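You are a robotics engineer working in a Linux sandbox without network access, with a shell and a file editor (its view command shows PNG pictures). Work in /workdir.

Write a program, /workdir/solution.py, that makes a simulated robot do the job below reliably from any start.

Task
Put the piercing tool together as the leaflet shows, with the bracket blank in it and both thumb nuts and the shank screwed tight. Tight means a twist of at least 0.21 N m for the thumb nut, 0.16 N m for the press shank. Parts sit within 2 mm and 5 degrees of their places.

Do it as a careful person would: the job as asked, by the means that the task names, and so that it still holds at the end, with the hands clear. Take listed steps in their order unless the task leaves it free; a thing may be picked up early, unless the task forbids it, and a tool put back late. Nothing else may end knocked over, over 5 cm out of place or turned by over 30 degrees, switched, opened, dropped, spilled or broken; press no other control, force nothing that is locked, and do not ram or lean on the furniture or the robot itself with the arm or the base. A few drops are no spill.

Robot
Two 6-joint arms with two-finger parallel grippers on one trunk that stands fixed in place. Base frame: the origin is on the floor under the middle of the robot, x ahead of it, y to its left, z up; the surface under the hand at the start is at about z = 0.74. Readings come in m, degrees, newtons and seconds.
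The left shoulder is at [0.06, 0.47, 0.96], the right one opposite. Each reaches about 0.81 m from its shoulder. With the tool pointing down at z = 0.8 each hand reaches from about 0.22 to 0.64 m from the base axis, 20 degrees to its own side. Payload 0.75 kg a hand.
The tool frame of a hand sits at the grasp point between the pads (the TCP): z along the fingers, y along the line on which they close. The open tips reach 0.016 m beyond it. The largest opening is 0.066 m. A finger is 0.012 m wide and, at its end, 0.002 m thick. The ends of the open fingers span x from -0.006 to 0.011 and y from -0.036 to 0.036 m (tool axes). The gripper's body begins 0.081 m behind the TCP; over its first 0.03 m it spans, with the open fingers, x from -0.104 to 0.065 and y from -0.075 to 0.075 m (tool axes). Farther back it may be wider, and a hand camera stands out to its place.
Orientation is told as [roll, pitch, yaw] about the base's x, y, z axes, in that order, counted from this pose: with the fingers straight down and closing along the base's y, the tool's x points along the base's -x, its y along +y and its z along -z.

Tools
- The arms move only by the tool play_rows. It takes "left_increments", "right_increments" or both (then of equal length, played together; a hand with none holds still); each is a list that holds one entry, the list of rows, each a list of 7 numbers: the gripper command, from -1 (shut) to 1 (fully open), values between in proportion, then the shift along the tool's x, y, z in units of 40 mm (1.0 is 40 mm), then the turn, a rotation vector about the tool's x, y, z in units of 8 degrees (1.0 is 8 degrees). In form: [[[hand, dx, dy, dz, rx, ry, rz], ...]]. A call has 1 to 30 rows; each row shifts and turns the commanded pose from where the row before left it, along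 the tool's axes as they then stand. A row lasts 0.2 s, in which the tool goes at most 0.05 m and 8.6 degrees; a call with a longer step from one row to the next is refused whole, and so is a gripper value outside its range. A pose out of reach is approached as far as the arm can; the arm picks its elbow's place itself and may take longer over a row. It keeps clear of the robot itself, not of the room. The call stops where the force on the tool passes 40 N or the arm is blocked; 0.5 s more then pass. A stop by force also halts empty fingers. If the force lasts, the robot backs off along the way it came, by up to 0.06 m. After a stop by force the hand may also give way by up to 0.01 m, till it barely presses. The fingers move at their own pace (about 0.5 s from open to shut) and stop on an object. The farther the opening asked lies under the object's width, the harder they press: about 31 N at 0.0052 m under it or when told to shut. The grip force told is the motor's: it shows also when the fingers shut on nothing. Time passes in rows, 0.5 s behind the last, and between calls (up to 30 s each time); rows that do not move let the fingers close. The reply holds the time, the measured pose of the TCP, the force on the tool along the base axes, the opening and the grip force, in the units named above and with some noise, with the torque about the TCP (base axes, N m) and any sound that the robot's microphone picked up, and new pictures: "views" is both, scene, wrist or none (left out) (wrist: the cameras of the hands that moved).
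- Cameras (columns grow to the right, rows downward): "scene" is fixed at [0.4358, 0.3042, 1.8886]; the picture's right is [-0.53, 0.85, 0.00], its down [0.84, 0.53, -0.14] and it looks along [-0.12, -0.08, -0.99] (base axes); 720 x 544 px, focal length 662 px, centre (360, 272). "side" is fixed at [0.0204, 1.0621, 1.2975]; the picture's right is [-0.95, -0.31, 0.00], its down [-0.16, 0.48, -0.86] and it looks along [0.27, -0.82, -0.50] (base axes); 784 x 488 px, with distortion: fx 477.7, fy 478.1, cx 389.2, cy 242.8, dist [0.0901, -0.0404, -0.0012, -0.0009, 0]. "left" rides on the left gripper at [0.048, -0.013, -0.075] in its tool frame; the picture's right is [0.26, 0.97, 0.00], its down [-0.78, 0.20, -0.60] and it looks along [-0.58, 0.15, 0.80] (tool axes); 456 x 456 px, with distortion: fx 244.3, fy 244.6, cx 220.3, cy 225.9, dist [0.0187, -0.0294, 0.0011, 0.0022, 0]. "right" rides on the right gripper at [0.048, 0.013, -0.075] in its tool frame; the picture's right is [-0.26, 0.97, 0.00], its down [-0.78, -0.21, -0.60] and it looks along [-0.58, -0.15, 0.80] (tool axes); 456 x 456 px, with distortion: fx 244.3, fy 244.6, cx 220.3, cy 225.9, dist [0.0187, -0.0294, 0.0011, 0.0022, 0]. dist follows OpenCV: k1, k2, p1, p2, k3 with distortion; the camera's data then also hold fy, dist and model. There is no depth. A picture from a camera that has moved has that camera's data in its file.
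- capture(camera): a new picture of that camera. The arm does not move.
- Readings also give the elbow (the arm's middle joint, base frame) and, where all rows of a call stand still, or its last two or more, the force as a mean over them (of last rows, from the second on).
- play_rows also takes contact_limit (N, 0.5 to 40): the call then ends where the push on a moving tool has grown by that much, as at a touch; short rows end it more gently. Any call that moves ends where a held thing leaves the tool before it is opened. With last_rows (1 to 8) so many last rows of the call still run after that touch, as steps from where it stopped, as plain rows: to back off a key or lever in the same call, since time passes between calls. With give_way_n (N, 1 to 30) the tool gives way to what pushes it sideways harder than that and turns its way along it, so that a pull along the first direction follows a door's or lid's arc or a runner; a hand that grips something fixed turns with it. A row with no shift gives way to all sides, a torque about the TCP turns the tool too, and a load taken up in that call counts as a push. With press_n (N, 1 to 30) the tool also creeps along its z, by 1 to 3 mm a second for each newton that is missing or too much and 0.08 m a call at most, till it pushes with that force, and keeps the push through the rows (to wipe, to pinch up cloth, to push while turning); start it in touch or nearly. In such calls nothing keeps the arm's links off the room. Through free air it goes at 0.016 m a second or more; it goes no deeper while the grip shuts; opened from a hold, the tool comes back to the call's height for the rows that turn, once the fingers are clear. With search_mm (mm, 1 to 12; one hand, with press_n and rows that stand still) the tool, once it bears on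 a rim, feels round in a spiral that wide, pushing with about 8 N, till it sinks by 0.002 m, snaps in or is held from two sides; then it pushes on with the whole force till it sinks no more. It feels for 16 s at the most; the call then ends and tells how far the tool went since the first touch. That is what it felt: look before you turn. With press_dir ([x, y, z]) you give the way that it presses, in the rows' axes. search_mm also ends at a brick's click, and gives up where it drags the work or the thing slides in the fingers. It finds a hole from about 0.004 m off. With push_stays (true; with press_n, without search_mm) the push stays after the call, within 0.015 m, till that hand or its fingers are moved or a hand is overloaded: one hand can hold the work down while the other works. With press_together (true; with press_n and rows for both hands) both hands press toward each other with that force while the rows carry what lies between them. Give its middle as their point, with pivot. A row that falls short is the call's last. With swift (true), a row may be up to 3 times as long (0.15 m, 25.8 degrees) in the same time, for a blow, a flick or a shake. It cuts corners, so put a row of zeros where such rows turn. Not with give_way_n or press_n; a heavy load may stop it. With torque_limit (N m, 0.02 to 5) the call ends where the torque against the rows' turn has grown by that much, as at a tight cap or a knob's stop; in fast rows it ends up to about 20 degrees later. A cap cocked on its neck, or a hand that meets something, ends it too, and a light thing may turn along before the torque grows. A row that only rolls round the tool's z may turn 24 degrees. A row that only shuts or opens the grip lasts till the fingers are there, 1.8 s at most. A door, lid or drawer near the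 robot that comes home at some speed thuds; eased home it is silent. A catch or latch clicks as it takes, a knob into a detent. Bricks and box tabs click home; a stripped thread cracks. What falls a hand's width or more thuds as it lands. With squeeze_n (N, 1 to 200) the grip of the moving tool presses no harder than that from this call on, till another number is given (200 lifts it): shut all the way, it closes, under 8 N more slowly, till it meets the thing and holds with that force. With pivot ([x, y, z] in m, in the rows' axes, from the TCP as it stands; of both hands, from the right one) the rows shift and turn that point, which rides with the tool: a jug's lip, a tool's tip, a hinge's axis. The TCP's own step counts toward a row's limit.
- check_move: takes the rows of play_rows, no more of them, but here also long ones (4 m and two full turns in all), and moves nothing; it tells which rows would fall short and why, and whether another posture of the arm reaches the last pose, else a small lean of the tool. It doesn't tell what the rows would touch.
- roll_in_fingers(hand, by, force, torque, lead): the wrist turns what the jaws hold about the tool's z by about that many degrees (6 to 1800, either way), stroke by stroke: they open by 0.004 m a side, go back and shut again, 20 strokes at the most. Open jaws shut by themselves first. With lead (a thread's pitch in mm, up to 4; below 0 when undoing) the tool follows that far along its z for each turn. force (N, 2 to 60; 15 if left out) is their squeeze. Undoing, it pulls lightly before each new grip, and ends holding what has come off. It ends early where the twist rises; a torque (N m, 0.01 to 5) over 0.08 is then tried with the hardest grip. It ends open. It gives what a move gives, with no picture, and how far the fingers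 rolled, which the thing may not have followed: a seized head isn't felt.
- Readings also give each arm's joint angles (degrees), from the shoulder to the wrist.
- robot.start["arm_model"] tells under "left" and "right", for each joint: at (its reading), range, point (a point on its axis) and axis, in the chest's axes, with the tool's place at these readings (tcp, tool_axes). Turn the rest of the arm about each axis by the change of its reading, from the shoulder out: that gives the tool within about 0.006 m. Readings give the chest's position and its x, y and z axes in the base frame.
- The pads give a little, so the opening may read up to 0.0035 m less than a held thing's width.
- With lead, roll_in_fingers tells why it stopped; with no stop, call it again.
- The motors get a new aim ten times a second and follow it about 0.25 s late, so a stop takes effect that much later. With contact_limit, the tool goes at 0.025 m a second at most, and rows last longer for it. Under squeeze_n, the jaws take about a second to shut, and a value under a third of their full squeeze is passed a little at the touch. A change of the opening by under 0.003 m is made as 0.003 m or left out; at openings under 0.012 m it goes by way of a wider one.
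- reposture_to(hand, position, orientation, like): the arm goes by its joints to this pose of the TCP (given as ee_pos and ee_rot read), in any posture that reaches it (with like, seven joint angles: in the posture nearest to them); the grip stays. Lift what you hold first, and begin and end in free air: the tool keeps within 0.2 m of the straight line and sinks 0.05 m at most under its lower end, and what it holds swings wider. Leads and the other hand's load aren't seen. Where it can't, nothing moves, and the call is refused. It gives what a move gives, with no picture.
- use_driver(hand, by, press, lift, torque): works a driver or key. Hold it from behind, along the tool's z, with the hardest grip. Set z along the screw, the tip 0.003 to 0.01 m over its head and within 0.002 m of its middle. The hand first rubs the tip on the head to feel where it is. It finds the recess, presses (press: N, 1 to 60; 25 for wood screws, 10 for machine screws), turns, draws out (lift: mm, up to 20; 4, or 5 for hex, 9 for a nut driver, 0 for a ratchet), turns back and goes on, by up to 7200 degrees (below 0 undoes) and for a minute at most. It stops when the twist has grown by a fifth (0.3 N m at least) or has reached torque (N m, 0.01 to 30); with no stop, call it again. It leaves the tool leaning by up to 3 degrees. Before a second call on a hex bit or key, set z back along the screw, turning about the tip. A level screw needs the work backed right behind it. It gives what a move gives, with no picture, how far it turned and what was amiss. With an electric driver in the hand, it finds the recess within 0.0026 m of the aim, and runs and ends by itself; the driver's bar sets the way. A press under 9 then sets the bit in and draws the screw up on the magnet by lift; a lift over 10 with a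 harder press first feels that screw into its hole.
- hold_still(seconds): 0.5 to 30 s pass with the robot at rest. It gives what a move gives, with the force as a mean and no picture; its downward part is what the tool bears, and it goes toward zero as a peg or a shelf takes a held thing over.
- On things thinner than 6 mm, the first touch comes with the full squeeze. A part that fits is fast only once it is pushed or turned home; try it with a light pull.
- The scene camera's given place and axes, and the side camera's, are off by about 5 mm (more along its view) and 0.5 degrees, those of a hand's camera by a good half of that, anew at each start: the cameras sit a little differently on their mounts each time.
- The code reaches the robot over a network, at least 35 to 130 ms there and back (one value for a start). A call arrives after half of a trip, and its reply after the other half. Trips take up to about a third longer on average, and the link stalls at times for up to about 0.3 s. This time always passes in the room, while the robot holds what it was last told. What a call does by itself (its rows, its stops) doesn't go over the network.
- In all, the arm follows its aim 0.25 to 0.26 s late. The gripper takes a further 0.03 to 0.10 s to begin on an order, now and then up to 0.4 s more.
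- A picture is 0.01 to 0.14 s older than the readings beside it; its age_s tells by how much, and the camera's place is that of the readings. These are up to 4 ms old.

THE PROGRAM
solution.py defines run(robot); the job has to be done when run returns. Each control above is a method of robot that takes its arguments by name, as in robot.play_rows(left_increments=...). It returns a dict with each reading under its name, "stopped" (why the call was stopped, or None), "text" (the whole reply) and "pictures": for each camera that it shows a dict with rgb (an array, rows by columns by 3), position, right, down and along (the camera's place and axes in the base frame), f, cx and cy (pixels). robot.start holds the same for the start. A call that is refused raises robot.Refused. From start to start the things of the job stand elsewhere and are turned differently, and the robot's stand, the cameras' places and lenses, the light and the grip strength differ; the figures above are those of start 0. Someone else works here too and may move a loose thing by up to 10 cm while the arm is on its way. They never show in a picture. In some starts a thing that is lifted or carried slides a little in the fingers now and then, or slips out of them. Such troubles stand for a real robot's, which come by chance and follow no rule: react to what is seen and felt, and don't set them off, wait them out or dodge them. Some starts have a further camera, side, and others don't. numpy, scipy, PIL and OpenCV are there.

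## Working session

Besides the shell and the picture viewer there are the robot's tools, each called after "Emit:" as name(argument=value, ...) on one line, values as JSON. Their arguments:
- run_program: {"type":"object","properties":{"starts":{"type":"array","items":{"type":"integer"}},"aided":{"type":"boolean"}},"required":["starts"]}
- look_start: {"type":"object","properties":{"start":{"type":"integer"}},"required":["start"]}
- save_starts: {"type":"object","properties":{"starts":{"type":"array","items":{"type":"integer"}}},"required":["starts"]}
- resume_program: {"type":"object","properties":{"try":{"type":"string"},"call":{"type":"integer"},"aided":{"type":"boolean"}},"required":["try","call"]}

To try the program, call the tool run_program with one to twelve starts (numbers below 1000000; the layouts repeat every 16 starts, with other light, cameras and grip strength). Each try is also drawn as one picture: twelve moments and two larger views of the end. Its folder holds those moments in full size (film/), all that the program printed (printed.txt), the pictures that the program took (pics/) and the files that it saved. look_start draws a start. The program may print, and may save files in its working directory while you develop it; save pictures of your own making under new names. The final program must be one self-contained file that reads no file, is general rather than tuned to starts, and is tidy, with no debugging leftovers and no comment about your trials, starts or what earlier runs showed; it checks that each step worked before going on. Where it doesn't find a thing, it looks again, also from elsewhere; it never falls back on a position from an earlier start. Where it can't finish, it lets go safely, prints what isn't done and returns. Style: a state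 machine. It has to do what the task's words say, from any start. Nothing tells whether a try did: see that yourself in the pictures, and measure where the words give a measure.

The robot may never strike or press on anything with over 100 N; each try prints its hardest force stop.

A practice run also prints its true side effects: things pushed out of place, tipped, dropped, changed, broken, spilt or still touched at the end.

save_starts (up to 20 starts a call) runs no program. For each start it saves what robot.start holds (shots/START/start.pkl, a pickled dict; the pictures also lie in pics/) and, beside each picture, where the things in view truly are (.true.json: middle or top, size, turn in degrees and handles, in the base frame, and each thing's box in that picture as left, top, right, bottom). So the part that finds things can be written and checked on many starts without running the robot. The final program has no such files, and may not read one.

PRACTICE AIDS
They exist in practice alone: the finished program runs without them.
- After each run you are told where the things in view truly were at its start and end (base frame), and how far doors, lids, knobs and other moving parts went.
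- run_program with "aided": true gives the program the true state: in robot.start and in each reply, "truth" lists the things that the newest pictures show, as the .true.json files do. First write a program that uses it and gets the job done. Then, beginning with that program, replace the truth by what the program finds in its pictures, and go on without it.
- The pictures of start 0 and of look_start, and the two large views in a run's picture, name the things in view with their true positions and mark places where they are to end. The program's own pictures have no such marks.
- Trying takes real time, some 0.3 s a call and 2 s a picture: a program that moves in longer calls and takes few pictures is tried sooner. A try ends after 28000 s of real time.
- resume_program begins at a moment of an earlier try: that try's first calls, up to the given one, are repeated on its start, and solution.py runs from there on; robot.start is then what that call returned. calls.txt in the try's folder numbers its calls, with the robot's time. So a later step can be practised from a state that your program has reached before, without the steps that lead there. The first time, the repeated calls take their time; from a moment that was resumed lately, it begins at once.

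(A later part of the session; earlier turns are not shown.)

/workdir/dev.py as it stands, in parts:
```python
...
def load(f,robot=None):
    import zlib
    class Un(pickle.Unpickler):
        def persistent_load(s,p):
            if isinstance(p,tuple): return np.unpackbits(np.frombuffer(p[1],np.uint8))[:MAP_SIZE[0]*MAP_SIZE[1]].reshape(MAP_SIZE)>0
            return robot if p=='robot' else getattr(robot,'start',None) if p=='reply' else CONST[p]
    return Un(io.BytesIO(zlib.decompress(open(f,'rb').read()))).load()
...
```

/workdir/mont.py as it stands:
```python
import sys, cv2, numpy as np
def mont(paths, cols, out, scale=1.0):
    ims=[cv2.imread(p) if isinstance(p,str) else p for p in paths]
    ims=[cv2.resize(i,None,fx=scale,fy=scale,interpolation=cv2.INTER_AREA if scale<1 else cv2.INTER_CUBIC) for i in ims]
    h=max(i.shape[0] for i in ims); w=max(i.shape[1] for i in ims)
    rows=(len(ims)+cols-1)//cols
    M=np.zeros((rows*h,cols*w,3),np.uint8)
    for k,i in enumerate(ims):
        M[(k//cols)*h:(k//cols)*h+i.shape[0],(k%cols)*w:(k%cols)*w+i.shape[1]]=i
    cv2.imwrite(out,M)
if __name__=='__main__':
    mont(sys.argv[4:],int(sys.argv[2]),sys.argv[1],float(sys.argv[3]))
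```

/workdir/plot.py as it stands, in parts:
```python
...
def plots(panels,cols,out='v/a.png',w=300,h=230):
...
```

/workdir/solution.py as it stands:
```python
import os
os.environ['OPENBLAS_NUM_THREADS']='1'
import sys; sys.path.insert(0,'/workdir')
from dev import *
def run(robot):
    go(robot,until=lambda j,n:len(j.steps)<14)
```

```bash
cd /workdir && cat src/s80_job.py; ls runs runs/008_start0; cat runs/008_start0/log.txt | cut -c1-220 | head -150
```

```text
# ------------------------------------------------------------------ the job

SLIP = spread_of(np.array([2.5, 0.1, 3]), np.array([0.5, 7, 0.5]))


class Job:
    """The state machine: each state is a method that returns the next state, or None at the end."""

    def __init__(self, robot):
        self.bench = Bench(robot)
        self.steps = list(STEPS)
        self.leg = None
        self.tries = 0

    # ---- looking around

    def clear_view(self):
        for hand in self.bench.hands:
            park(self.bench, hand)
        return self.bench.look_from_above()

    def look_at(self, hand, point, distance, shunned=()):
        """Takes the hand's camera to a view of the point, the other hand out of the way; None if it cannot get there."""
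        T = viewpoint(self.bench, hand, point, distance, shunned)
        if T is None:
            return None
        self.make_room_for(hand)
        travel(self.bench, hand, T)
        return self.bench.look(hand)

    def make_room_for(self, hand):
        for other in self.bench.hands:
            if other is not hand:
                park(self.bench, other)

    def sweep(self, least_area):
        """Looks with the hands' cameras at the parts of the table that have not been seen."""
        bench, tried = self.bench, np.zeros(MAP_SIZE, bool)
        for _ in range(8):
            on_top = cv2.dilate(bench.top.astype(np.uint8), disc(30 * MM)) > 0
            unseen = bench.unseen & on_top & ~tried
            for kind in (BASE, LEAFLET):
                if bench.first(kind):
                    unseen &= ~footprint(bench.first(kind), 45 * MM)
            unseen = cv2.morphologyEx(unseen.astype(np.uint8), cv2.MORPH_OPEN, disc(10 * MM))
            area = cv2.GaussianBlur(unseen.astype(np.float32), (0, 0), 30) * (2 * np.pi * (30 * CELL) ** 2)
            if area.max() < least_area:
                break
            point = MAP_POINTS[np.unravel_index(area.argmax(), MAP_SIZE)].astype(float)
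            tried |= np.linalg.norm(MAP_POINTS - point, axis=2) < 60 * MM
            view = self.look_at(bench.hands[0 if point[1] > 0 else 1], point, 0.3)
            if view:
                if bench.first(BASE):
                    view.observe(bench.first(BASE))
                bench.survey(view)

    def take_stock(self):
        bench = self.bench
        view = self.clear_view()
        bench.survey(view)
        base = bench.first(BASE)
        if base is None or not view.observe(base):
            raise Trouble("the base is not in sight")
        for hand in reversed(bench.hands):
            poses = []
            for distance in (0.3, 0.26, 0.22):
                view = self.look_at(hand, base.middle, distance, poses)
                if view:
                    poses.append(hand.pose)
                    view.observe_fingers()
                    view.observe(base)
                    view.observe(bench.first(LEAFLET))
        view = self.clear_view()
        view.observe(base)
        for thing in bench.loose():
            bench.forget(thing)
        bench.survey(view)
        self.sweep(0.002)
        return self.choose

    # ---- getting a part

    def choose(self):
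        if not self.steps:
            return self.finish
        bench, step = self.bench, self.steps[0]
        self.tries += 1
        if self.tries > 12:
            raise Trouble("too many tries")
        bench.survey(self.clear_view())
        legs = [Planner(bench, thing, step).first_leg() for thing in bench.loose() if thing.kind is step.kind]
        self.leg = min(filter(None, legs), key=lambda leg: leg.cost, default=None)
        if self.leg is None:
            raise Trouble("no way to get the " + step.name)
        return self.pick

    def pick(self):
        bench, leg = self.bench, self.leg
        hand, thing, grip = leg.hand, leg.thing, leg.thing.kind.grip

        def tool():
            return thing.pose @ leg.spin @ leg.grasp

        expected, kind = tool(), thing.kind
        hand.set_opening(WIDEST)
        travel(bench, hand, raised(expected, LOOK_RISE))
        view = bench.look(hand)
        view.observe(bench.first(BASE))
        if not bench.examine(view, thing):
            bench.forget(thing)
            bench.survey(view)
            return self.choose
        for other in bench.loose():
            if other is not thing and length(other.middle - thing.middle) < other.kind.shape.radius + 90 * MM:
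                view.observe(other)
        if (thing.kind is not kind or length(between(expected, tool())[3:]) > 30 * DEG
                or np.isinf(Planner(bench, thing, self.steps[0]).table_costs(hand.side, tool()[None])[0])):
            return self.choose
        hand.set_opening(grip.width + 2 * GAP_TO_TAKE)
        glide(hand, raised(tool(), 20 * MM))
        settle(hand, raised(tool(), 20 * MM), 2 * MM)
        left = lower(hand, tool(), 4 * MM, 7)
        if left < 3 * MM and bench.look(hand).observe(thing):
            settle(hand, tool(), 1.2 * MM)
            hand.set_opening(0)
            if -4.5 * MM < hand.opening - grip.width < 2 * MM:
                self.take_into_hand()
                return self.lift
        thing.failures.append(tool())
        hand.set_opening(grip.width + 2 * GAP_TO_TAKE)
        glide(hand, raised(hand.pose, LOOK_RISE))
        return self.choose

    def take_into_hand(self):
        """The fingers have shut: they have centred the part and laid it square to themselves."""
        hand, thing = self.leg.hand, self.leg.thing
        grip = thing.kind.grip
        local = thing.seen_from(hand)[0] @ self.leg.spin
        middle, across = carry(local, grip.middle), local[:3, 1] * np.sign(local[1, 1])
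        R = rot_exp(np.cross(across, [0, 1, 0])) @ local[:3, :3]
        local = pose(R, middle * [1, 0, 1] - R @ grip.middle)
        thing.put(hand, local, carried_spread(lever(local[:3, 3] - grip.pad), spread_of(np.array([0.6, 0.3, 0.6]), np.array([1, 2, 1]))))
        hand.held = thing

    def watch_held(self, view):
        """Sees how the part now sits in the fingers."""
        thing = view.hand.held
        pivot = lever(thing.local[:3, 3] - thing.kind.grip.pad)
        thing.loosen(carried_spread(pivot, spread_of(0.05, 0.15)))
        if not any(view.observe(thing, carried_spread(pivot, scale * SLIP)) for scale in (1, 6)):
            raise Trouble("the " + thing.kind.name + " is not seen in the fingers")

    def lift(self):
        hand = self.leg.hand
        glide(hand, raised(hand.pose, 30 * MM), 6 * MM)
        self.watch_held(self.bench.look(hand))
        return self.set_down if self.leg.stop else self.bring

    def let_go(self, hand, rise):
        hand.set_opening(hand.held.kind.grip.width + 2 * GAP_TO_LET_GO)
        hand.held = None
        glide(hand, raised(hand.pose, rise), 8 * MM)

    def set_down(self):
        bench, hand, thing = self.bench, self.leg.hand, self.leg.thing
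        rest, place = self.leg.stop
        poses = rest.at(*place) @ spins(thing.kind, rest is thing.kind.rests[0])
        costs = Planner(bench, thing, self.steps[0]).table_costs(hand.side, raised(poses @ inverse(thing.local), 1 * MM))
        goal = poses[costs.argmin()]
        travel(bench, hand, raised(goal, 15 * MM) @ inverse(thing.local))
        view = bench.look(hand)
        view.observe(bench.first(BASE))
        self.watch_held(view)
        glide(hand, raised(goal, 6 * MM) @ inverse(thing.local))
        lower(hand, raised(goal, -2 * MM) @ inverse(thing.local), 1.5 * MM, 5)
        thing.lay(bench.room, rest, rest.place_of(thing.pose), 1.5, 2)
        thing.failures = []
        self.let_go(hand, 35 * MM)
        return self.choose

    # ---- fitting it

    def tool_over_seat(self, height):
        step, thing = self.steps[0], self.leg.thing
        return raised(self.bench.fitted(step.host).pose @ step.seat @ self.spin, height) @ inverse(thing.local)

    def watch_tool(self, view):
        """Sees where the base and the parts on it are from here."""
        base = self.bench.first(BASE)
        for thing in self.bench.things:
            if thing is base or thing.parent is base and thing.kind in (DIE_PLATE, PUNCH_PLATE, TOP_PLATE):
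                view.observe(thing)

    def bring(self):
        bench, hand, thing, step = self.bench, self.leg.hand, self.leg.thing, self.steps[0]
        costs = Planner(bench, thing, step).seat_costs(hand.side, inverse(thing.local)[None])[0]
        self.spin = spins(thing.kind, True)[costs.argmin()]
        travel(bench, hand, self.tool_over_seat(step.entry + HOVER))
        return self.insert

    def insert(self):
        bench, hand, thing, step = self.bench, self.leg.hand, self.leg.thing, self.steps[0]
        for attempt in range(5):
            for _ in range(3):
                view = bench.look(hand)
                self.watch_tool(view)
                self.watch_held(view)
                goal = self.tool_over_seat(step.entry + 3 * MM)
                near = length(miss(hand, goal, thing.local[:3, 3])) < 2.5 * MM
                settle(hand, goal, 0.7 * MM, thing.local[:3, 3])
                if near:
                    break
            depth = min(4 * MM, step.entry - step.drop)
            left = lower(hand, self.tool_over_seat(step.entry - depth), 1 * MM, 6)
            if step.torque:
                return self.screw
            if left < 2 * MM:
                left = lower(hand, self.tool_over_seat(step.drop + 3 * MM), 4 * MM, 9) if step.entry - step.drop > 9 * MM else 0
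                if left < 2 * MM and lower(hand, self.tool_over_seat(step.drop - 1.5 * MM), 1.2 * MM, 7) < 3.5 * MM:
                    return self.release
            glide(hand, self.tool_over_seat(step.entry + 5 * MM), 6 * MM)
        raise Trouble("the " + step.name + " does not go in")

    def screw(self):
        raise Trouble("screw")

    def release(self):
        bench, hand, thing, step = self.bench, self.leg.hand, self.leg.thing, self.steps[0]
        base, host = bench.first(BASE), bench.fitted(step.host)
        thing.put(base, inverse(base.pose) @ host.pose @ step.seat, spread_of(np.array([0.6, 0.6, 0.3]), np.array([0.2, 0.2, 0.5])))
        self.let_go(hand, step.entry + HOVER)
        return self.check

    def check(self):
        bench, hand, thing, step = self.bench, self.leg.hand, self.leg.thing, self.steps[0]
        view = self.look_at(hand, thing.middle, 0.13 + 0.6 * thing.kind.shape.radius)
        self.watch_tool(view)
        if not view.observe(thing, spread_of(np.array([1.5, 1.5, 3]), 3)):
            raise Trouble("the " + step.name + " is not seen on its seat")
        self.steps.pop(0)
        self.tries = 0
        return self.choose

    def finish(self):
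        self.clear_view()


def footprint(thing, margin):
    mask = np.zeros(MAP_SIZE, np.uint8)
    fill_hull(mask, (carry(thing.pose, thing.kind.shape.corners)[:, :2] - MAP_CORNER) / CELL)
    return cv2.dilate(mask, disc(margin)) > 0


def run(robot):
    job = Job(robot)
    state = job.take_stock
    while state:
        state = state()
runs:
002_start0
003_start0
004_start1
004_start5
004_start9
005_start0
005_start1
005_start2
005_start3
005_start4
005_start5
005_start6
005_start7
006_start14
007_start14
008_start0

runs/008_start0:
calls.txt
film
film.png
log.txt
pics
printed.txt
rec.pkl
solution.py
w
[0 0s] STATE take_stock die plate cpu 0
[1 4s]    move l 399.5 off [ 1.  -1.4 -4.9 -0.8 -0.8 -0. ] F [-0.5  2.9  1.9]  
[3 12s]    move r 758.8 off [ -0.4   1.5 -13.8   2.4  -0.6  -0.3] F [ 0.4 -2.6  1.9]  
[4 12s]    survey4 4.1s + leaflet(611,196,-89) base(386,150,-89) top plate(486,-29,97) punch plate(505,508,135) die plate(280,351,83) block(385,-72,90) blank(284,620,57) shank/(284,69,-166) nut(294,-252) nut(302,-48) spa
[4 12s]    see4 base True 0.89 n1273 d1.1 [-0.5  0.6 -1.2  0.3 -0.3 -0.7]
[6 27s]    move r 853.7 off [ -6.2  -2.7 -23.5  -2.2   0.8   0.1] F [-1.6 -7.5 -1.7]  
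[7 28s]    see7 base True 0.82 n1815 d2.4 [13.2 -5.3 -2.8 -1.5  0.1 -2.2]
[7 28s]    see7 leaflet True 1.00 n73 d0.5 [ 4.1  5.3  0.2  0.  -0.  -0.2]
[9 38s]    move r 91.7 off [ 1.3 -0.3  0.8 -0.3 -0.2  0.5] F [-4.  -4.7 -0.4]  
[10 39s]    see10 base True 0.83 n1579 d2.3 [-3.1  0.2 -1.4 -0.8  0.5  0. ]
[10 39s]    see10 leaflet True 1.00 n152 d0.3 [ 0.4 -0.1  0.1  0.   0.  -0.3]
[11 45s]    move r 65.7 off [-1.6  0.  -5.8 -0.6  0.7 -0.7] F [-0.8 -0.5  0. ]  
[12 46s]    see12 base True 0.76 n2178 d1.4 [-0.9  0.  -0.6 -0.1  0.4  0.1]
[12 46s]    see12 leaflet True 0.99 n561 d4.8 [ 5.4 14.1  2.7  0.1 -2.3 -0.1]
[14 55s]    move r 861.9 off [  3.8   0.3 -20.2   2.6  -1.3   0.2] F [-0.4 -2.1  0.2]  
[15 61s]    move l 644.0 off [ -1.9   3.7 -11.6   1.9   1.   -0. ] F [-3.2  4.3 -1.1]  
[16 62s]    see16 base True 0.84 n1822 d1.3 [-5.1 -5.8 -0.1 -0.7 -0.1  1.8]
[16 62s]    see16 leaflet True 0.96 n172 d0.1 [-0.3 -0.  -0.2 -0.  -0.   0. ]
[17 68s]    move l 48.2 off [ 2.2  0.1 -1.1 -0.   0.1  0.7] F [-3.1  3.2 -0.8]  
[18 69s]    see18 base True 0.84 n2007 d1.2 [-0.3  1.7 -0.7  0.3 -0.1 -0. ]
[20 78s]    move l 43.7 off [-0.5 -1.  -1.2  0.1 -0.2 -1.2] F [ 1.2 -0.7  2.2]  
[21 79s]    see21 base True 0.82 n1504 d1.3 [ 0.7 -0.5  0.4 -0.3 -0.3 -0.1]
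[21 79s]    see21 leaflet True 0.99 n145 d0.2 [-0.7 -0.  -0.3  0.  -0.  -0. ]
[22 85s]    move l 666.1 off [ -3.1  -2.8 -11.1  -1.9  -1.    0.6] F [0.1 2.4 1.3]  
[23 85s]    see23 base True 0.89 n1272 d0.5 [-0.   0.   0.2  0.1 -0.  -0. ]
[23 85s]    survey23 2.2s + top plate(489,-21,99) punch plate(506,516,135) die plate(281,357,84) block(391,-65,90) blank(284,626,58) shank/(287,76,-169) nut(300,-248) nut(306,-42) spacer(206,264) die spring(216,402) die 
[24 93s]    move r 624.1 off [ -3.2  -0.6 -13.5  -0.9   1.8  -0.2] F [-6.2 -0.3 -0.5]  
[25 94s]    survey25 0.2s +  - 
[26 100s]    move r 630.3 off [-0.6 -3.2 -6.5  1.  -1.6  0.2] F [ 1.  -2.6  1.2]  
[27 106s]    move l 552.2 off [-2.6 -2.9 -8.7  0.2  1.6 -0. ] F [-6.3 -2.1 -0.9]  
[28 106s]    survey28 0.2s +  - 
[28 106s] STATE choose die plate cpu 11
[29 112s]    move l 550.8 off [-1.2  1.2 -6.  -0.5 -1.6 -0.6] F [0.4 2.7 1.5]  
[30 112s]    survey30 0.6s + block(391,-65,90) - block(391,-65,90)
[30 112s]    plan die plate(281,357,84) 0.0s left lean 3 cost 0.3 stop None
[30 112s] STATE pick die plate cpu 12
[31 114s]    grip l 66.0 -> 66.0 0.0 
[32 120s]    move l 480.1 off [ 0.7  9.7 -5.6  1.4  0.8  0.8] F [ 0.4 -0.2  1.2]  
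[33 120s]    see33 base True 0.88 n1034 d1.8 [-0.4 -1.2 -1.4  0.4  0.2 -0.1]
[33 120s]    see33 die plate True 0.87 n1990 d4.1 [-1.7  1.9  0.6 -0.5 -0.  -0.7]
[33 120s]    see33 die spring True 0.80 n472 d4.0 [-1.1  0.3 -1.8 -0.1  0.1  0. ]
[34 122s]    grip l 27.0 -> 27.0 0.1 
[35 123s]    move l 19.9 off [ 0.5  0.5  2.3  0.2 -0.2 -0.2] F [0.5 0.  1.4]  
[36 124s]    move l 2.3 off [ 0.3  0.4  0.2  0.3 -0.  -0.2] F [ 0.5 -0.2  1.3]  
[37 126s]    move l 20.1 off [-0.2 -0.2  0.8  0.  -0.1 -0.1] F [-0.2 -1.5  2. ] {'contact_limit': 7} 
[38 126s]    see38 die plate True 0.76 n2436 d1.3 [-0.3 -0.3  0.4 -0.3 -0.1 -0. ]
[39 128s]    grip l 0.0 -> 17.7 30.8 
[39 128s] STATE lift die plate cpu 12
[40 129s]    move l 29.7 off [-2.3  1.7 -2.4  0.2  0.2  0.2] F [ -1.1  -0.9 -10. ]  
[41 130s]    see41 die plate True 0.77 n2134 d0.2 [-0.   0.1  0.  -0.1 -0.1 -0.1]
[41 130s] STATE bring die plate cpu 12
[43 139s]    move l 225.0 off [-1.6  1.4 -6.7  1.   0.3 -0.1] F [ 0.9 -0.9 -5.3]  
[43 139s] STATE insert die plate cpu 13
[44 140s]    see44 base True 0.83 n989 d1.9 [-0.3 -0.7 -1.5 -0.1 -0.2 -0.1]
[44 140s]    see44 die plate True 0.73 n2254 d0.1 [ 0.1  0.  -0.1 -0.1  0.1 -0. ]
[45 141s]    move l 2.1 off [-0.   1.7 -2.2  0.2  0.4  0.1] F [ 2.3 -3.2 -8.7]  
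[46 142s]    move l 2.8 off [-0.1  0.5 -2.2 -0.2  0.4 -0.1] F [ 3.7 -2.4 -9.6]  
[47 143s]    move l 2.2 off [-0.1  0.9 -2.1  0.   0.3 -0.3] F [ 2.6 -2.2 -9.3]  
[48 144s]    move l 2.3 off [-0.7  0.3 -0.2  0.1  0.2 -0.1] F [ 4.3 -3.4 -9. ]  
[49 144s]    see49 base True 0.91 n1020 d0.6 [-0.2 -0.2  0.  -0.   0.   0. ]
[49 144s]    see49 die plate True 0.73 n2061 d0.2 [ 0.1 -0.1 -0.2  0.   0.   0. ]
[50 147s]    move l 7.5 off [-0.8  0.5  4.9 -0.2 -0.3 -0.1] F [ 0.2 -1.1 -5.1] {'contact_limit': 6} 
[51 148s]    move l 4.1 off [-2.6  3.9 -2.4  0.4  0.5  0.1] F [-0.4  0.4 -9. ]  
[52 149s]    see52 base True 0.86 n928 d0.5 [ 0.1  0.2 -0.1  0.  -0.  -0. ]
[52 149s]    see52 die plate True 0.73 n2156 d0.1 [ 0.  -0.  -0.1 -0.  -0.   0. ]
[53 150s]    move l 4.4 off [-1.7  0.7  1.2  0.2 -0.1  0.1] F [-1.5  2.2 -6.1]  
[54 151s]    move l 2.2 off [-0.4 -0.3  2.3  0.1 -0.2  0.1] F [-3.2  3.1 -4.4]  
[55 152s]    move l 2.4 off [ 0.4 -0.1  2.6 -0.3  0.1  0.1] F [-4.7  3.1 -4.9]  
[56 152s]    move l 2.6 off [ 0.7 -1.1  1.7 -0.5 -0.1  0.1] F [-1.2  0.5 -5.4]  
[57 153s]    see57 base True 0.90 n1071 d0.9 [ 0.1 -0.3  0.  -0.1 -0.1 -0. ]
[57 153s]    see57 die plate True 0.74 n2128 d0.1 [ 0. -0. -0. -0. -0.  0.]
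[58 154s]    move l 2.1 off [ 0.8 -0.8  1.1 -0.3 -0.2 -0.1] F [ 0.2  0.2 -5.7]  
[59 155s]    move l 1.6 off [-0.4 -0.  -0.2  0.2  0.1 -0.2] F [-2.4  2.2 -5. ]  
[60 157s]    move l 6.7 off [-0.2  0.5  1.   0.3  0.  -0.1] F [-0.9 -0.6 -4.4] {'contact_limit': 6} 
[61 159s]    reply play_rows stopped in row 5 (left hand): the force on the tool changed by as much as was asked; the commanded pose now lies on the row's line, as far along as the tool got ["stopped in row 5 (left hand)
[61 159s]    move l 5.0 off [ 0.1  0.4  3.   0.3 -0.  -0.1] F [-0.7  0.6  1.9] {'contact_limit': 7} stopped in row 5 (left hand): the force on the tool changed by as much as was asked; the commanded pose now lies on the 
[62 161s]    reply play_rows stopped in row 3 (left hand): the force on the tool changed by as much as was asked; the commanded pose now lies on the row's line, as far along as the tool got ["stopped in row 3 (left hand)
[62 161s]    move l 3.0 off [0.3 0.3 2.8 0.1 0.1 0.1] F [-0.1 -0.5 -0.7] {'contact_limit': 7} stopped in row 3 (left hand): the force on the tool changed by as much as was asked; the commanded pose now lies on the row's 
[62 161s] STATE release die plate cpu 14
[63 162s]    grip l 23.0 -> 22.8 0.0 
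[64 163s]    move l 14.4 off [-2.1  2.2 -4.1  0.4  0.5 -0.1] F [-0.5  0.2 -1.4]  
[64 163s] STATE check die plate cpu 14
[65 167s]    move l 66.1 off [-0.6  0.7 -0.1  0.1  0.2  0.6] F [-0.1  1.1 -2.3]  
[66 168s]    see66 base True 0.81 n2416 d1.4 [-0.1 -0.3 -0.  -0.   0.3  0.1]
[66 168s]    see66 die plate True 0.65 n1953 d4.3 [ 0.8  0.5  1.4 -0.  -0.5 -0. ]
[66 168s]    see66 die plate True 0.66 n1954 d0.4 [ 0.2  0.1  0.7  0.  -0.7  0. ]
[66 168s] STATE choose die bush on the right cpu 14
[67 174s]    move l 674.2 off [  6.    1.1 -11.   -2.   -1.1  -0.3] F [0.6 3.  0.8]  
[68 174s]    survey68 0.4s + block(391,-65,91) - block(391,-65,90)
[68 174s]    plan die bush(379,323) 0.1s left lean 6 cost 2.4 stop None
[68 174s]    plan die bush(471,122) 0.1s left lean 6 cost 2.4 stop None
[68 174s] STATE pick die bush on the right cpu 15
[69 176s]    grip l 66.0 -> 66.0 0.1 
[70 181s]    move l 553.5 off [-5.4  5.8 -6.   1.2  0.9 -0.6] F [ 0.8 -1.2  0.6]  
[71 182s]    see71 base True 0.70 n875 d2.0 [-0.3  0.3 -1.1 -0.1 -0.  -0.3]
[71 182s]    see71 die bush True 0.88 n183 d1.9 [-1.4  1.5 -0.6  0.3 -0.3  0. ]
[72 184s]    grip l 25.0 -> 25.2 0.1 
[73 185s]    move l 21.0 off [ 0.9  1.4 -0.7  0.1  0.   0.2] F [ 0.5 -0.2  1.6]  
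[74 186s]    move l 18.9 off [ 1.8 -1.   0.8 -0.2 -0.3  0.2] F [ 0.6 -0.4  2.2] {'contact_limit': 7} 
[75 187s]    see75 die bush True 0.89 n240 d2.8 [ 0.2  0.3 -1.8  0.6 -0.2 -0. ]
[76 188s]    move l 2.7 off [ 1.  -1.1 -0.  -0.3 -0.1  0.1] F [0.2 0.  1.1]  
[77 189s]    move l 1.5 off [ 1.  -0.5 -0.2 -0.1 -0.2 -0.2] F [ 2.1 -0.7 -1.8]  
[78 190s]    grip l 0.0 -> 14.7 30.7 
[78 190s] STATE lift die bush on the right cpu 15
[79 192s]    move l 30.0 off [-0.3  0.3 -1.2 -0.  -0.1 -0.5] F [ 0.6  0.9 -2. ]  
[80 192s]    see80 die bush True 0.81 n163 d0.9 [-0.2  0.3 -0.5 -0.1 -1.1  0. ]
[80 192s] STATE bring die bush on the right cpu 15
[81 199s]    move l 216.3 off [-2.1  0.4 -1.1  0.4 -0.2 -0.8] F [ 0.5 -0.6  1.2]  
[81 199s] STATE insert die bush on the right cpu 16
[82 200s]    see82 base True 0.86 n1151 d1.7 [-0.8 -0.8 -0.4  0.2  0.1  0.1]
[82 200s]    see82 die plate True 0.79 n1793 d3.1 [-0.1 -0.1  0.6 -0.2  0.3 -0.1]
[82 200s]    see82 die bush True 0.88 n134 d0.5 [ 0.6  0.1 -0.6 -0.1  2.2  0. ]
[83 200s]    move l 2.5 off [-1.5  1.3 -1.6  0.4  0.4  0.4] F [-2.7  1.2  0.2]  
[84 201s]    move l 2.5 off [-0.7  1.2 -1.7  0.3  0.3  0.5] F [ 1.1 -2.2 -1.5]  
[85 202s]    move l 2.2 off [ 0.1  0.3 -1.8  0.   0.1  0.2] F [ 3.7 -4.6 -1.8]  
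[86 203s]    move l 1.9 off [ 0.2  0.3 -1.4  0.   0.   0.2] F [ 2.8 -3.6 -2.1]  
[87 204s]    see87 base True 0.85 n978 d0.9 [ 0.1 -0.   0.1  0.1  0.1 -0.1]
[87 204s]    see87 die plate True 0.82 n1778 d2.5 [-0.1  0.   0.6 -0.1  0.2 -0.1]
[87 204s]    see87 die bush True 0.86 n120 d0.3 [-0.3  0.   0.3  0.1  0.   0. ]
[88 205s]    move l 1.8 off [ 0.   0.6 -1.6  0.2 -0.1  0.2] F [ 3.3 -3.2 -2. ]  
[89 206s]    move l 1.7 off [-0.2  0.9 -1.5  0.3  0.   0.2] F [ 1.  -2.3 -2.1]  
[90 207s]    move l 1.7 off [-0.2  1.2 -1.1  0.4  0.1  0.2] F [-0.6 -0.7 -3.6]  
[91 207s]    move l 1.6 off [-1.1  1.1 -0.7  0.3  0.4 -0.4] F [ 0.2  0.5 -1.9]  
[92 210s]    move l 6.4 off [ 1.4 -0.3  2.5 -0.3 -0.1 -0.5] F [ 1.2 -0.9  2. ] {'contact_limit': 6} 
[93 211s]    move l 6.6 off [ 1.3 -0.1 -1.   0.   0.2 -0.4] F [-0.5  0.5 -3.1]  
[95 212s]    see95 base True 0.86 n1081 d1.5 [ 0.1 -0.1  0.1 -0.2 -0.1  0. ]
[95 212s]    see95 die plate True 0.83 n1682 d2.9 [-0.  -0.2  0.2 -0.1  0.4 -0. ]
[95 212s]    see95 die bush True 0.84 n148 d0.2 [ 0.1  0.  -0.  -0.   1.   0. ]
[96 214s]    move l 4.0 off [ 0.2 -0.4  0.   0.   0.  -0.3] F [ 3.1 -3.5 -1.9]  
[97 214s]    see97 base True 0.90 n937 d1.7 [-0.2  0.  -0.2  0.1  0.   0.1]
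[97 214s]    see97 die plate True 0.83 n1759 d1.9 [-0.1 -0.1  0.3 -0.   0.2 -0. ]
[97 214s]    see97 die bush True 0.84 n130 d0.2 [-0.3 -0.   0.4  0.1  0.   0. ]
[98 217s]    move l 7.1 off [ 0.8  0.6  2.4 -0.3 -0.1  0. ] F [ 0.5 -0.6  1.5] {'contact_limit': 6} 
[99 218s]    move l 6.7 off [-0.2  1.2 -2.4 -0.   0.1  0.1] F [ 0.8  0.3 -3.4]  
[100 219s]    see100 base True 0.88 n957 d0.9 [ 0.  -0.1 -0.2  0.1  0.1  0. ]
[100 219s]    see100 die plate True 0.82 n1786 d1.0 [-0.  -0.   0.3 -0.   0.1 -0. ]
[100 219s]    see100 die bush True 0.89 n116 d0.6 [-0.8  0.1  1.   0.1 -0.8  0. ]
[101 220s]    move l 1.2 off [ 1.3  0.1 -0.  -0.2 -0.3  0. ] F [ 0.3 -0.6  0. ]  
[102 221s]    move l 1.3 off [-0.3  1.2  0.5  0.1  0.1  0.1] F [-2.6  4.1  0.5]  
[103 221s]    move l 1.3 off [0.5 0.2 1.6 0.  0.1 0.1] F [-3.8  4.3 -0.3]  
[104 222s]    move l 1.7 off [-0.   0.4 -0.7 -0.2 -0.1  0.1] F [ 1.  -0.4  0.4]  
[105 224s]    move l 6.4 off [ 0.9  0.   2.  -0.1 -0.2  0.2] F [-2.   3.2  0.3] {'contact_limit': 6} 
[106 225s]    move l 7.0 off [ 0.1  1.  -3.   0.3  0.1  0.2] F [-0.9  0.8 -2.4]  
[107 226s]    see107 base True 0.86 n968 d0.9 [-0.1 -0.2 -0.2  0.1  0.  -0. ]
[107 226s]    see107 die plate True 0.80 n1775 d1.1 [-0.1  0.   0.2 -0.   0.1  0. ]
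[107 226s]    see107 die bush True 0.88 n118 d0.4 [-0.4  0.1  0.6  0.1 -0.1  0. ]
[108 227s]    move l 1.2 off [ 0.4 -0.4  0.2 -0.2 -0.1  0.3] F [ 3.4 -5.8 -2.5]  
[109 230s]    move l 7.2 off [-0.1 -0.3  3.1 -0.3  0.  -0.1] F [-0.3 -0.1  2.2] {'contact_limit': 6} 
[110 230s]    move l 5.9 off [-0.7  0.9 -1.9  0.   0.1 -0.1] F [ 0.2  0.1 -2.7]  
[111 231s]    see111 base True 0.87 n1023 d1.0 [-0.1 -0.1 -0.   0.1  0.1  0.1]
```

View /workdir/runs/008_start0/film.png

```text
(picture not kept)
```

```bash
cd /workdir && cat runs/008_start0/printed.txt | cut -c1-300; cat kfit.py | head -40; cat fr_an.py | head -60; cat plot.py; cat m.py
```

```text
EXC Trouble('the die bush on the right does not go in') File "/workdir/core.py", line 1907, in insert
end insert die bush on the right calls 118 t 241 cpu 17
from cal import *
import pickle
from scipy.optimize import least_squares
from kin import SH,LT,qread,ik,RR
def chain(h,q):
    A=rot_z(q[0]);U=A@rot_y(q[1]);B=U@rot_y(q[2]);C=B@rot_z(q[3]);D=C@rot_y(q[4]);R=D@rot_z(q[5])
    s=SH[h];e=s+U@[.06,0,.3];w=e+B[:,2]*.3
    return pose(R,w+R[:,2]*LT),np.array([s,s,e,w,w,w]),np.array([UP,A[:,1],A[:,1],B[:,2],C[:,1],R[:,2]])
def grav(h,q):
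    T,P,A=chain(h,q)
    ms=[(.79,P[1]+.75*(P[2]-P[1]),2),(.32,P[2]+.35*(P[3]-P[2]),3),(.41,P[2]+.84*(P[3]-P[2]),4),(.12,P[3]+T[:3,2]*.047,5),(.6,P[3]+T[:3,2]*.095-T[:3,0]*.015,6)]
    return np.array([sum(A[j]@np.cross(c-P[j],[0,0,-9.81*m]) for m,c,n in ms if j<n) for j in range(6)])
D=[];names=['base','die','pp','tp','block']
for k,n in enumerate(names):
    for h,o,T,info in pickle.load(open(n+'.pkl','rb'))[1]:
        P=Picture(o['pictures'][h]);M=pose(RR(o[h+'_ee_rot']),o[h+'_ee_pos'])
        D.append(dict(k=k,h=h,T=T,info=info,cam=P.told_pose,tool=M,qr=qread(h,o),t=o['t']))
for h in SH:
    Cs=[inverse(d['tool'])@d['cam'] for d in D if d['h']==h];C=pose(Rotation.from_matrix([c[:3,:3] for c in Cs]).mean().as_matrix(),np.mean([c[:3,3] for c in Cs],0))
    print(h,np.round(C,5).tolist())
    for d in D:
        if d['h']==h:
            d['C']=C;M=d['cam']@inverse(C);d['q']=ik(h,M[:3,3],M[:3,:3],d['qr']);d['g']=grav(h,d['q'])
P0=np.array([[.38,.14,-89*DEG],[.278,.358,-97*DEG],[.507,.517,135*DEG],[.487,-.025,98*DEG],[.388,-.082,90*DEG]])
def errs(x,d):
    a=x[15:39] if d['h']=='left' else x[39:63];p=P0[d['k']]+x[3*d['k']:3*d['k']+3]
    cam=chain(d['h'],d['q']+a[:6]+a[6:12]*d['g']+a[18:24]*np.tanh(d['g']/.02))[0]@nudged(d['C'],a[12:18])
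    return cam,pose(rot_z(p[2]),[p[0],p[1],.74])
def fit(sg):
    def f(x):
        r=[]
        for d in D:
            cam,O=errs(x,d);e=between(d['T'],inverse(cam)@O)
            S=np.linalg.inv(d['info']+np.eye(6))*1.0+np.diag([.0005]*3+[.002]*3)**2
            r+=list(np.linalg.solve(np.linalg.cholesky(S),e))
        return np.r_[r,x/sg]
    s=least_squares(f,np.zeros(63),loss='soft_l1');x=s.x;print('cost',s.cost)
    print('parts',x[:15].reshape(5,3)*[1e3,1e3,1/DEG])
    for h,a in (('left',x[15:39]),('right',x[39:63])): print(h,'off',a[:6]/DEG,'comp',a[6:12]/DEG,'cam',a[12:15]*1e3,a[15:18]/DEG,'lash',a[18:]/DEG)
    return x
import pickle,sys,numpy as np,kin,cv2
np.set_printoptions(precision=2,suppress=True,linewidth=170)
W=np.zeros((900,1800,3),np.uint8)+255
for si,s in enumerate((1,5,9)):
    D=pickle.load(open(f'runs/004_start{s}/fr.pkl','rb'))
    for hi,h in enumerate(('left','right')):
        qm=lambda o:kin.ik(h,np.array(o[h+'_ee_pos']),kin.RR(o[h+'_ee_rot']),kin.qread(h,o))
        for part in (D[:44],D[44:]):
            C=np.degrees([d[2][h] for d in part]);M=np.degrees([qm(d[3]) for d in part]);E=M-C
            dM=np.diff(M,axis=0)[:31];Em=E[1:32];want=(C[1:]-M[:-1])[:31]
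            up=[Em[dM[:,j]>.2,j] for j in range(6)];dn=[Em[dM[:,j]<-.2,j] for j in range(6)]
            mu=np.array([u.mean() for u in up]);md=np.array([u.mean() for u in dn])
            creep=np.array([np.degrees(qm(d[4])-qm(d[3])) for d in part if d[4]])
            if si!=1: print(s,h,'half',(md-mu)/2,'bias',(md+mu)/2,'sd',np.array([(a.std()+b.std())/2 for a,b in zip(up,dn)]),'| dith',E[32:].mean(0),E[32:].std(0),'creep',np.sqrt((creep**2).mean(0)))
            if si==0 and part is not None:
                for j in range(6):
                    r=hi*2+(0 if part[0] is D[0] else 1);b=(md+mu)[j]/2
                    cv2.rectangle(W,(j*300,r*225),(j*300+299,r*225+224),(0,0,0));cv2.line(W,(j*300,r*225+112),(j*300+299,r*225+112),(200,200,200));cv2.line(W,(j*300+150,r*225),(j*300+150,r*225+224),(200,200,200))
                    for w,m in zip(want[:,j],dM[:,j]): cv2.circle(W,(int(j*300+150+(w+b)*60),int(r*225+112-m*60)),3,(255,0,0),-1)
cv2.imwrite('v/a.png',W)
print([round(b[3]['t']-a[3]['t'],1) for a,b in zip(D[:43],D[1:44])])
import cv2,numpy as np
def plots(panels,cols,out='v/a.png',w=300,h=230):
    rows=(len(panels)+cols-1)//cols;W=np.full((rows*h,cols*w,3),255,np.uint8);C=[(200,0,0),(0,0,220),(0,150,0),(0,150,200),(150,0,150),(90,90,90)]
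    for k,(title,series) in enumerate(panels):
        ox,oy=k%cols*w,k//cols*h;X=np.concatenate([s[0] for s in series]);Y=np.concatenate([s[1] for s in series]);x0,x1,y0,y1=X.min(),X.max()+1e-9,Y.min(),Y.max()+1e-9
        f=lambda x,y:(int(ox+8+(x-x0)/(x1-x0)*(w-16)),int(oy+h-8-(y-y0)/(y1-y0)*(h-34)))
        cv2.rectangle(W,(ox,oy),(ox+w-1,oy+h-1),(0,0,0))
        if y0<0<y1: cv2.line(W,f(x0,0),f(x1,0),(200,200,200))
        if x0<0<x1: cv2.line(W,f(0,y0),f(0,y1),(200,200,200))
        for s,c in zip(series,C):
            P=[f(x,y) for x,y in zip(s[0],s[1])]
            for p in P: cv2.circle(W,p,2,c,-1)
            if len(s)>2: cv2.polylines(W,[np.array(P)],False,c)
        cv2.putText(W,f'{title} x{x0:.2f}:{x1:.2f} y{y0:.2f}:{y1:.2f}',(ox+3,oy+14),0,.38,(0,0,0))
    cv2.imwrite(out,W)
import sys,cv2,os
from mont import mont
# m.py cols scale item[:x0,y0,x1,y1] ...
if os.path.exists('v/a.png'): os.remove('v/a.png')
I=[]
for a in sys.argv[3:]:
    p,_,b=a.partition(':');i=cv2.imread(p if '.' in p else f'v/e{p}.png')
    if b: x0,y0,x1,y1=map(int,b.split(','));i=i[y0:y1,x0:x1]
    I.append(i)
mont(I,int(sys.argv[1]),'v/a.png',float(sys.argv[2]))
```

```bash
cd /workdir && ls runs/007_start14 runs/006_start14; cat runs/007_start14/solution.py | head -60; cat runs/006_start14/solution.py | head -50
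```

```text
runs/006_start14:
calls.txt
film
film.png
log.pkl
pics
printed.txt
solution.py

runs/007_start14:
calls.txt
film
film.png
log.pkl
pics
printed.txt
solution.py
import sys; sys.path.insert(0,'/workdir')
from core import *
import pickle
LOG=[]
def down(p,yaw=0,pitch=0): return pose(rot_z(yaw*DEG)@rot_y(pitch*DEG)@TOOL_DOWN,p)
def run(robot):
    a=Arm(robot,'left');T=down([.38,.2,.95],20)
    a.follow(np.linspace(a.joints,joints_for('left',T),20)[1:])
    aim=a.joints+a.lead
    def step(d,tag,**k):
        nonlocal aim
        A,B=tool_at('left',aim),tool_at('left',aim+d);s=between(A,B);aim=aim+d
        a.play([[1.0,*map(float,s[:3]@A[:3,:3]/ROW_SHIFT),*map(float,s[3:]@A[:3,:3]/ROW_TURN)]],**k)
        r={k:v for k,v in a.reply.items() if k!='pictures'}
        LOG.append(dict(tag=tag,aim=aim,q=a.joints,o=r,cam=Picture(a.reply['pictures']['left']).told_pose if k else None))
    for i in range(8): step(np.zeros(6),'still',views='wrist')
    for s in (1,-1,1):
        for i in range(22): step(s*np.ones(6)*.1*DEG*np.array([1,1,-1,1,1,1]),'all')
    for j in (2,4,3):
        for s in (-1,1):
            for i in range(14): step(s*np.eye(6)[j]*.1*DEG,'one')
    pickle.dump(LOG,open('log.pkl','wb'))
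import sys; sys.path.insert(0,'/workdir')
from core import *
import pickle
np.set_printoptions(precision=2,suppress=True,linewidth=170)
LOG=[]
def down(p,yaw=0,pitch=0): return pose(rot_z(yaw*DEG)@rot_y(pitch*DEG)@TOOL_DOWN,p)
def jgo(a,T,**k):
    q=joints_for(a.side,T); return a.follow(np.linspace(a.joints,q,20)[1:],**k)
def snap(robot,a,tag):
    a.capture();LOG.append(dict(tag=tag,h=a.side,o=a.reply,q=a.joints))
def run(robot):
    arms={s:Arm(robot,s) for s in SIDES};park={}
    for s,g in (('left',1),('right',-1)):
        park[s]=down([.06,g*.72,1.04],g*90);print(s,jgo(arms[s],park[s]),between(park[s],tool_at(s,arms[s].joints))*[1e3,1e3,1e3,57,57,57])
    LOG.append(dict(tag='scene',h='scene',o=robot.capture(camera='scene')))
    for s,g in (('left',1),('right',-1)):
        a=arms[s]
        for p in ([.36,g*.42,1.0],[.33,g*.12,1.0]):
            jgo(a,down(p,0,25));snap(robot,a,'survey')
        rng=np.random.default_rng(1)
        for i in range(5):
            T=down([rng.uniform(.3,.4),g*rng.uniform(.05,.3),rng.uniform(.9,.95)],rng.uniform(-60,60));E=[]
            for k in range(5):
                jgo(a,T);E.append(between(T,tool_at(s,a.joints))*[1e3,1e3,1e3,57,57,57]);LOG.append(dict(tag='servo',h=s,T=T,q=a.joints,lead=a.lead,k=k))
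            for k in range(4):
                T=raised(T,-.008);jgo(a,T);E.append(between(T,tool_at(s,a.joints))*[1e3,1e3,1e3,57,57,57]);LOG.append(dict(tag='servo',h=s,T=T,q=a.joints,lead=a.lead,k=5+k))
            print(s,np.array([length(e[:2]) for e in E]),np.array([e[2] for e in E]))
        jgo(a,park[s])
    pickle.dump(LOG,open('log.pkl','wb'))
```

```bash
cd /workdir && cat > t_c.py <<'E'
import pickle,numpy as np
from plot import plots
D=pickle.load(open('runs/007_start14/log.pkl','rb'))
A=np.degrees([d['aim'] for d in D]);Q=np.degrees([d['q'] for d in D]);A-=A[0];Q-=Q[0]
n=np.arange(len(D))
plots([(f'j{j+1}',[(n,A[:,j],1),(n,Q[:,j],1)]) for j in range(6)],2,w=640,h=280)
E
python t_c.py
```

```text
(no output)
```

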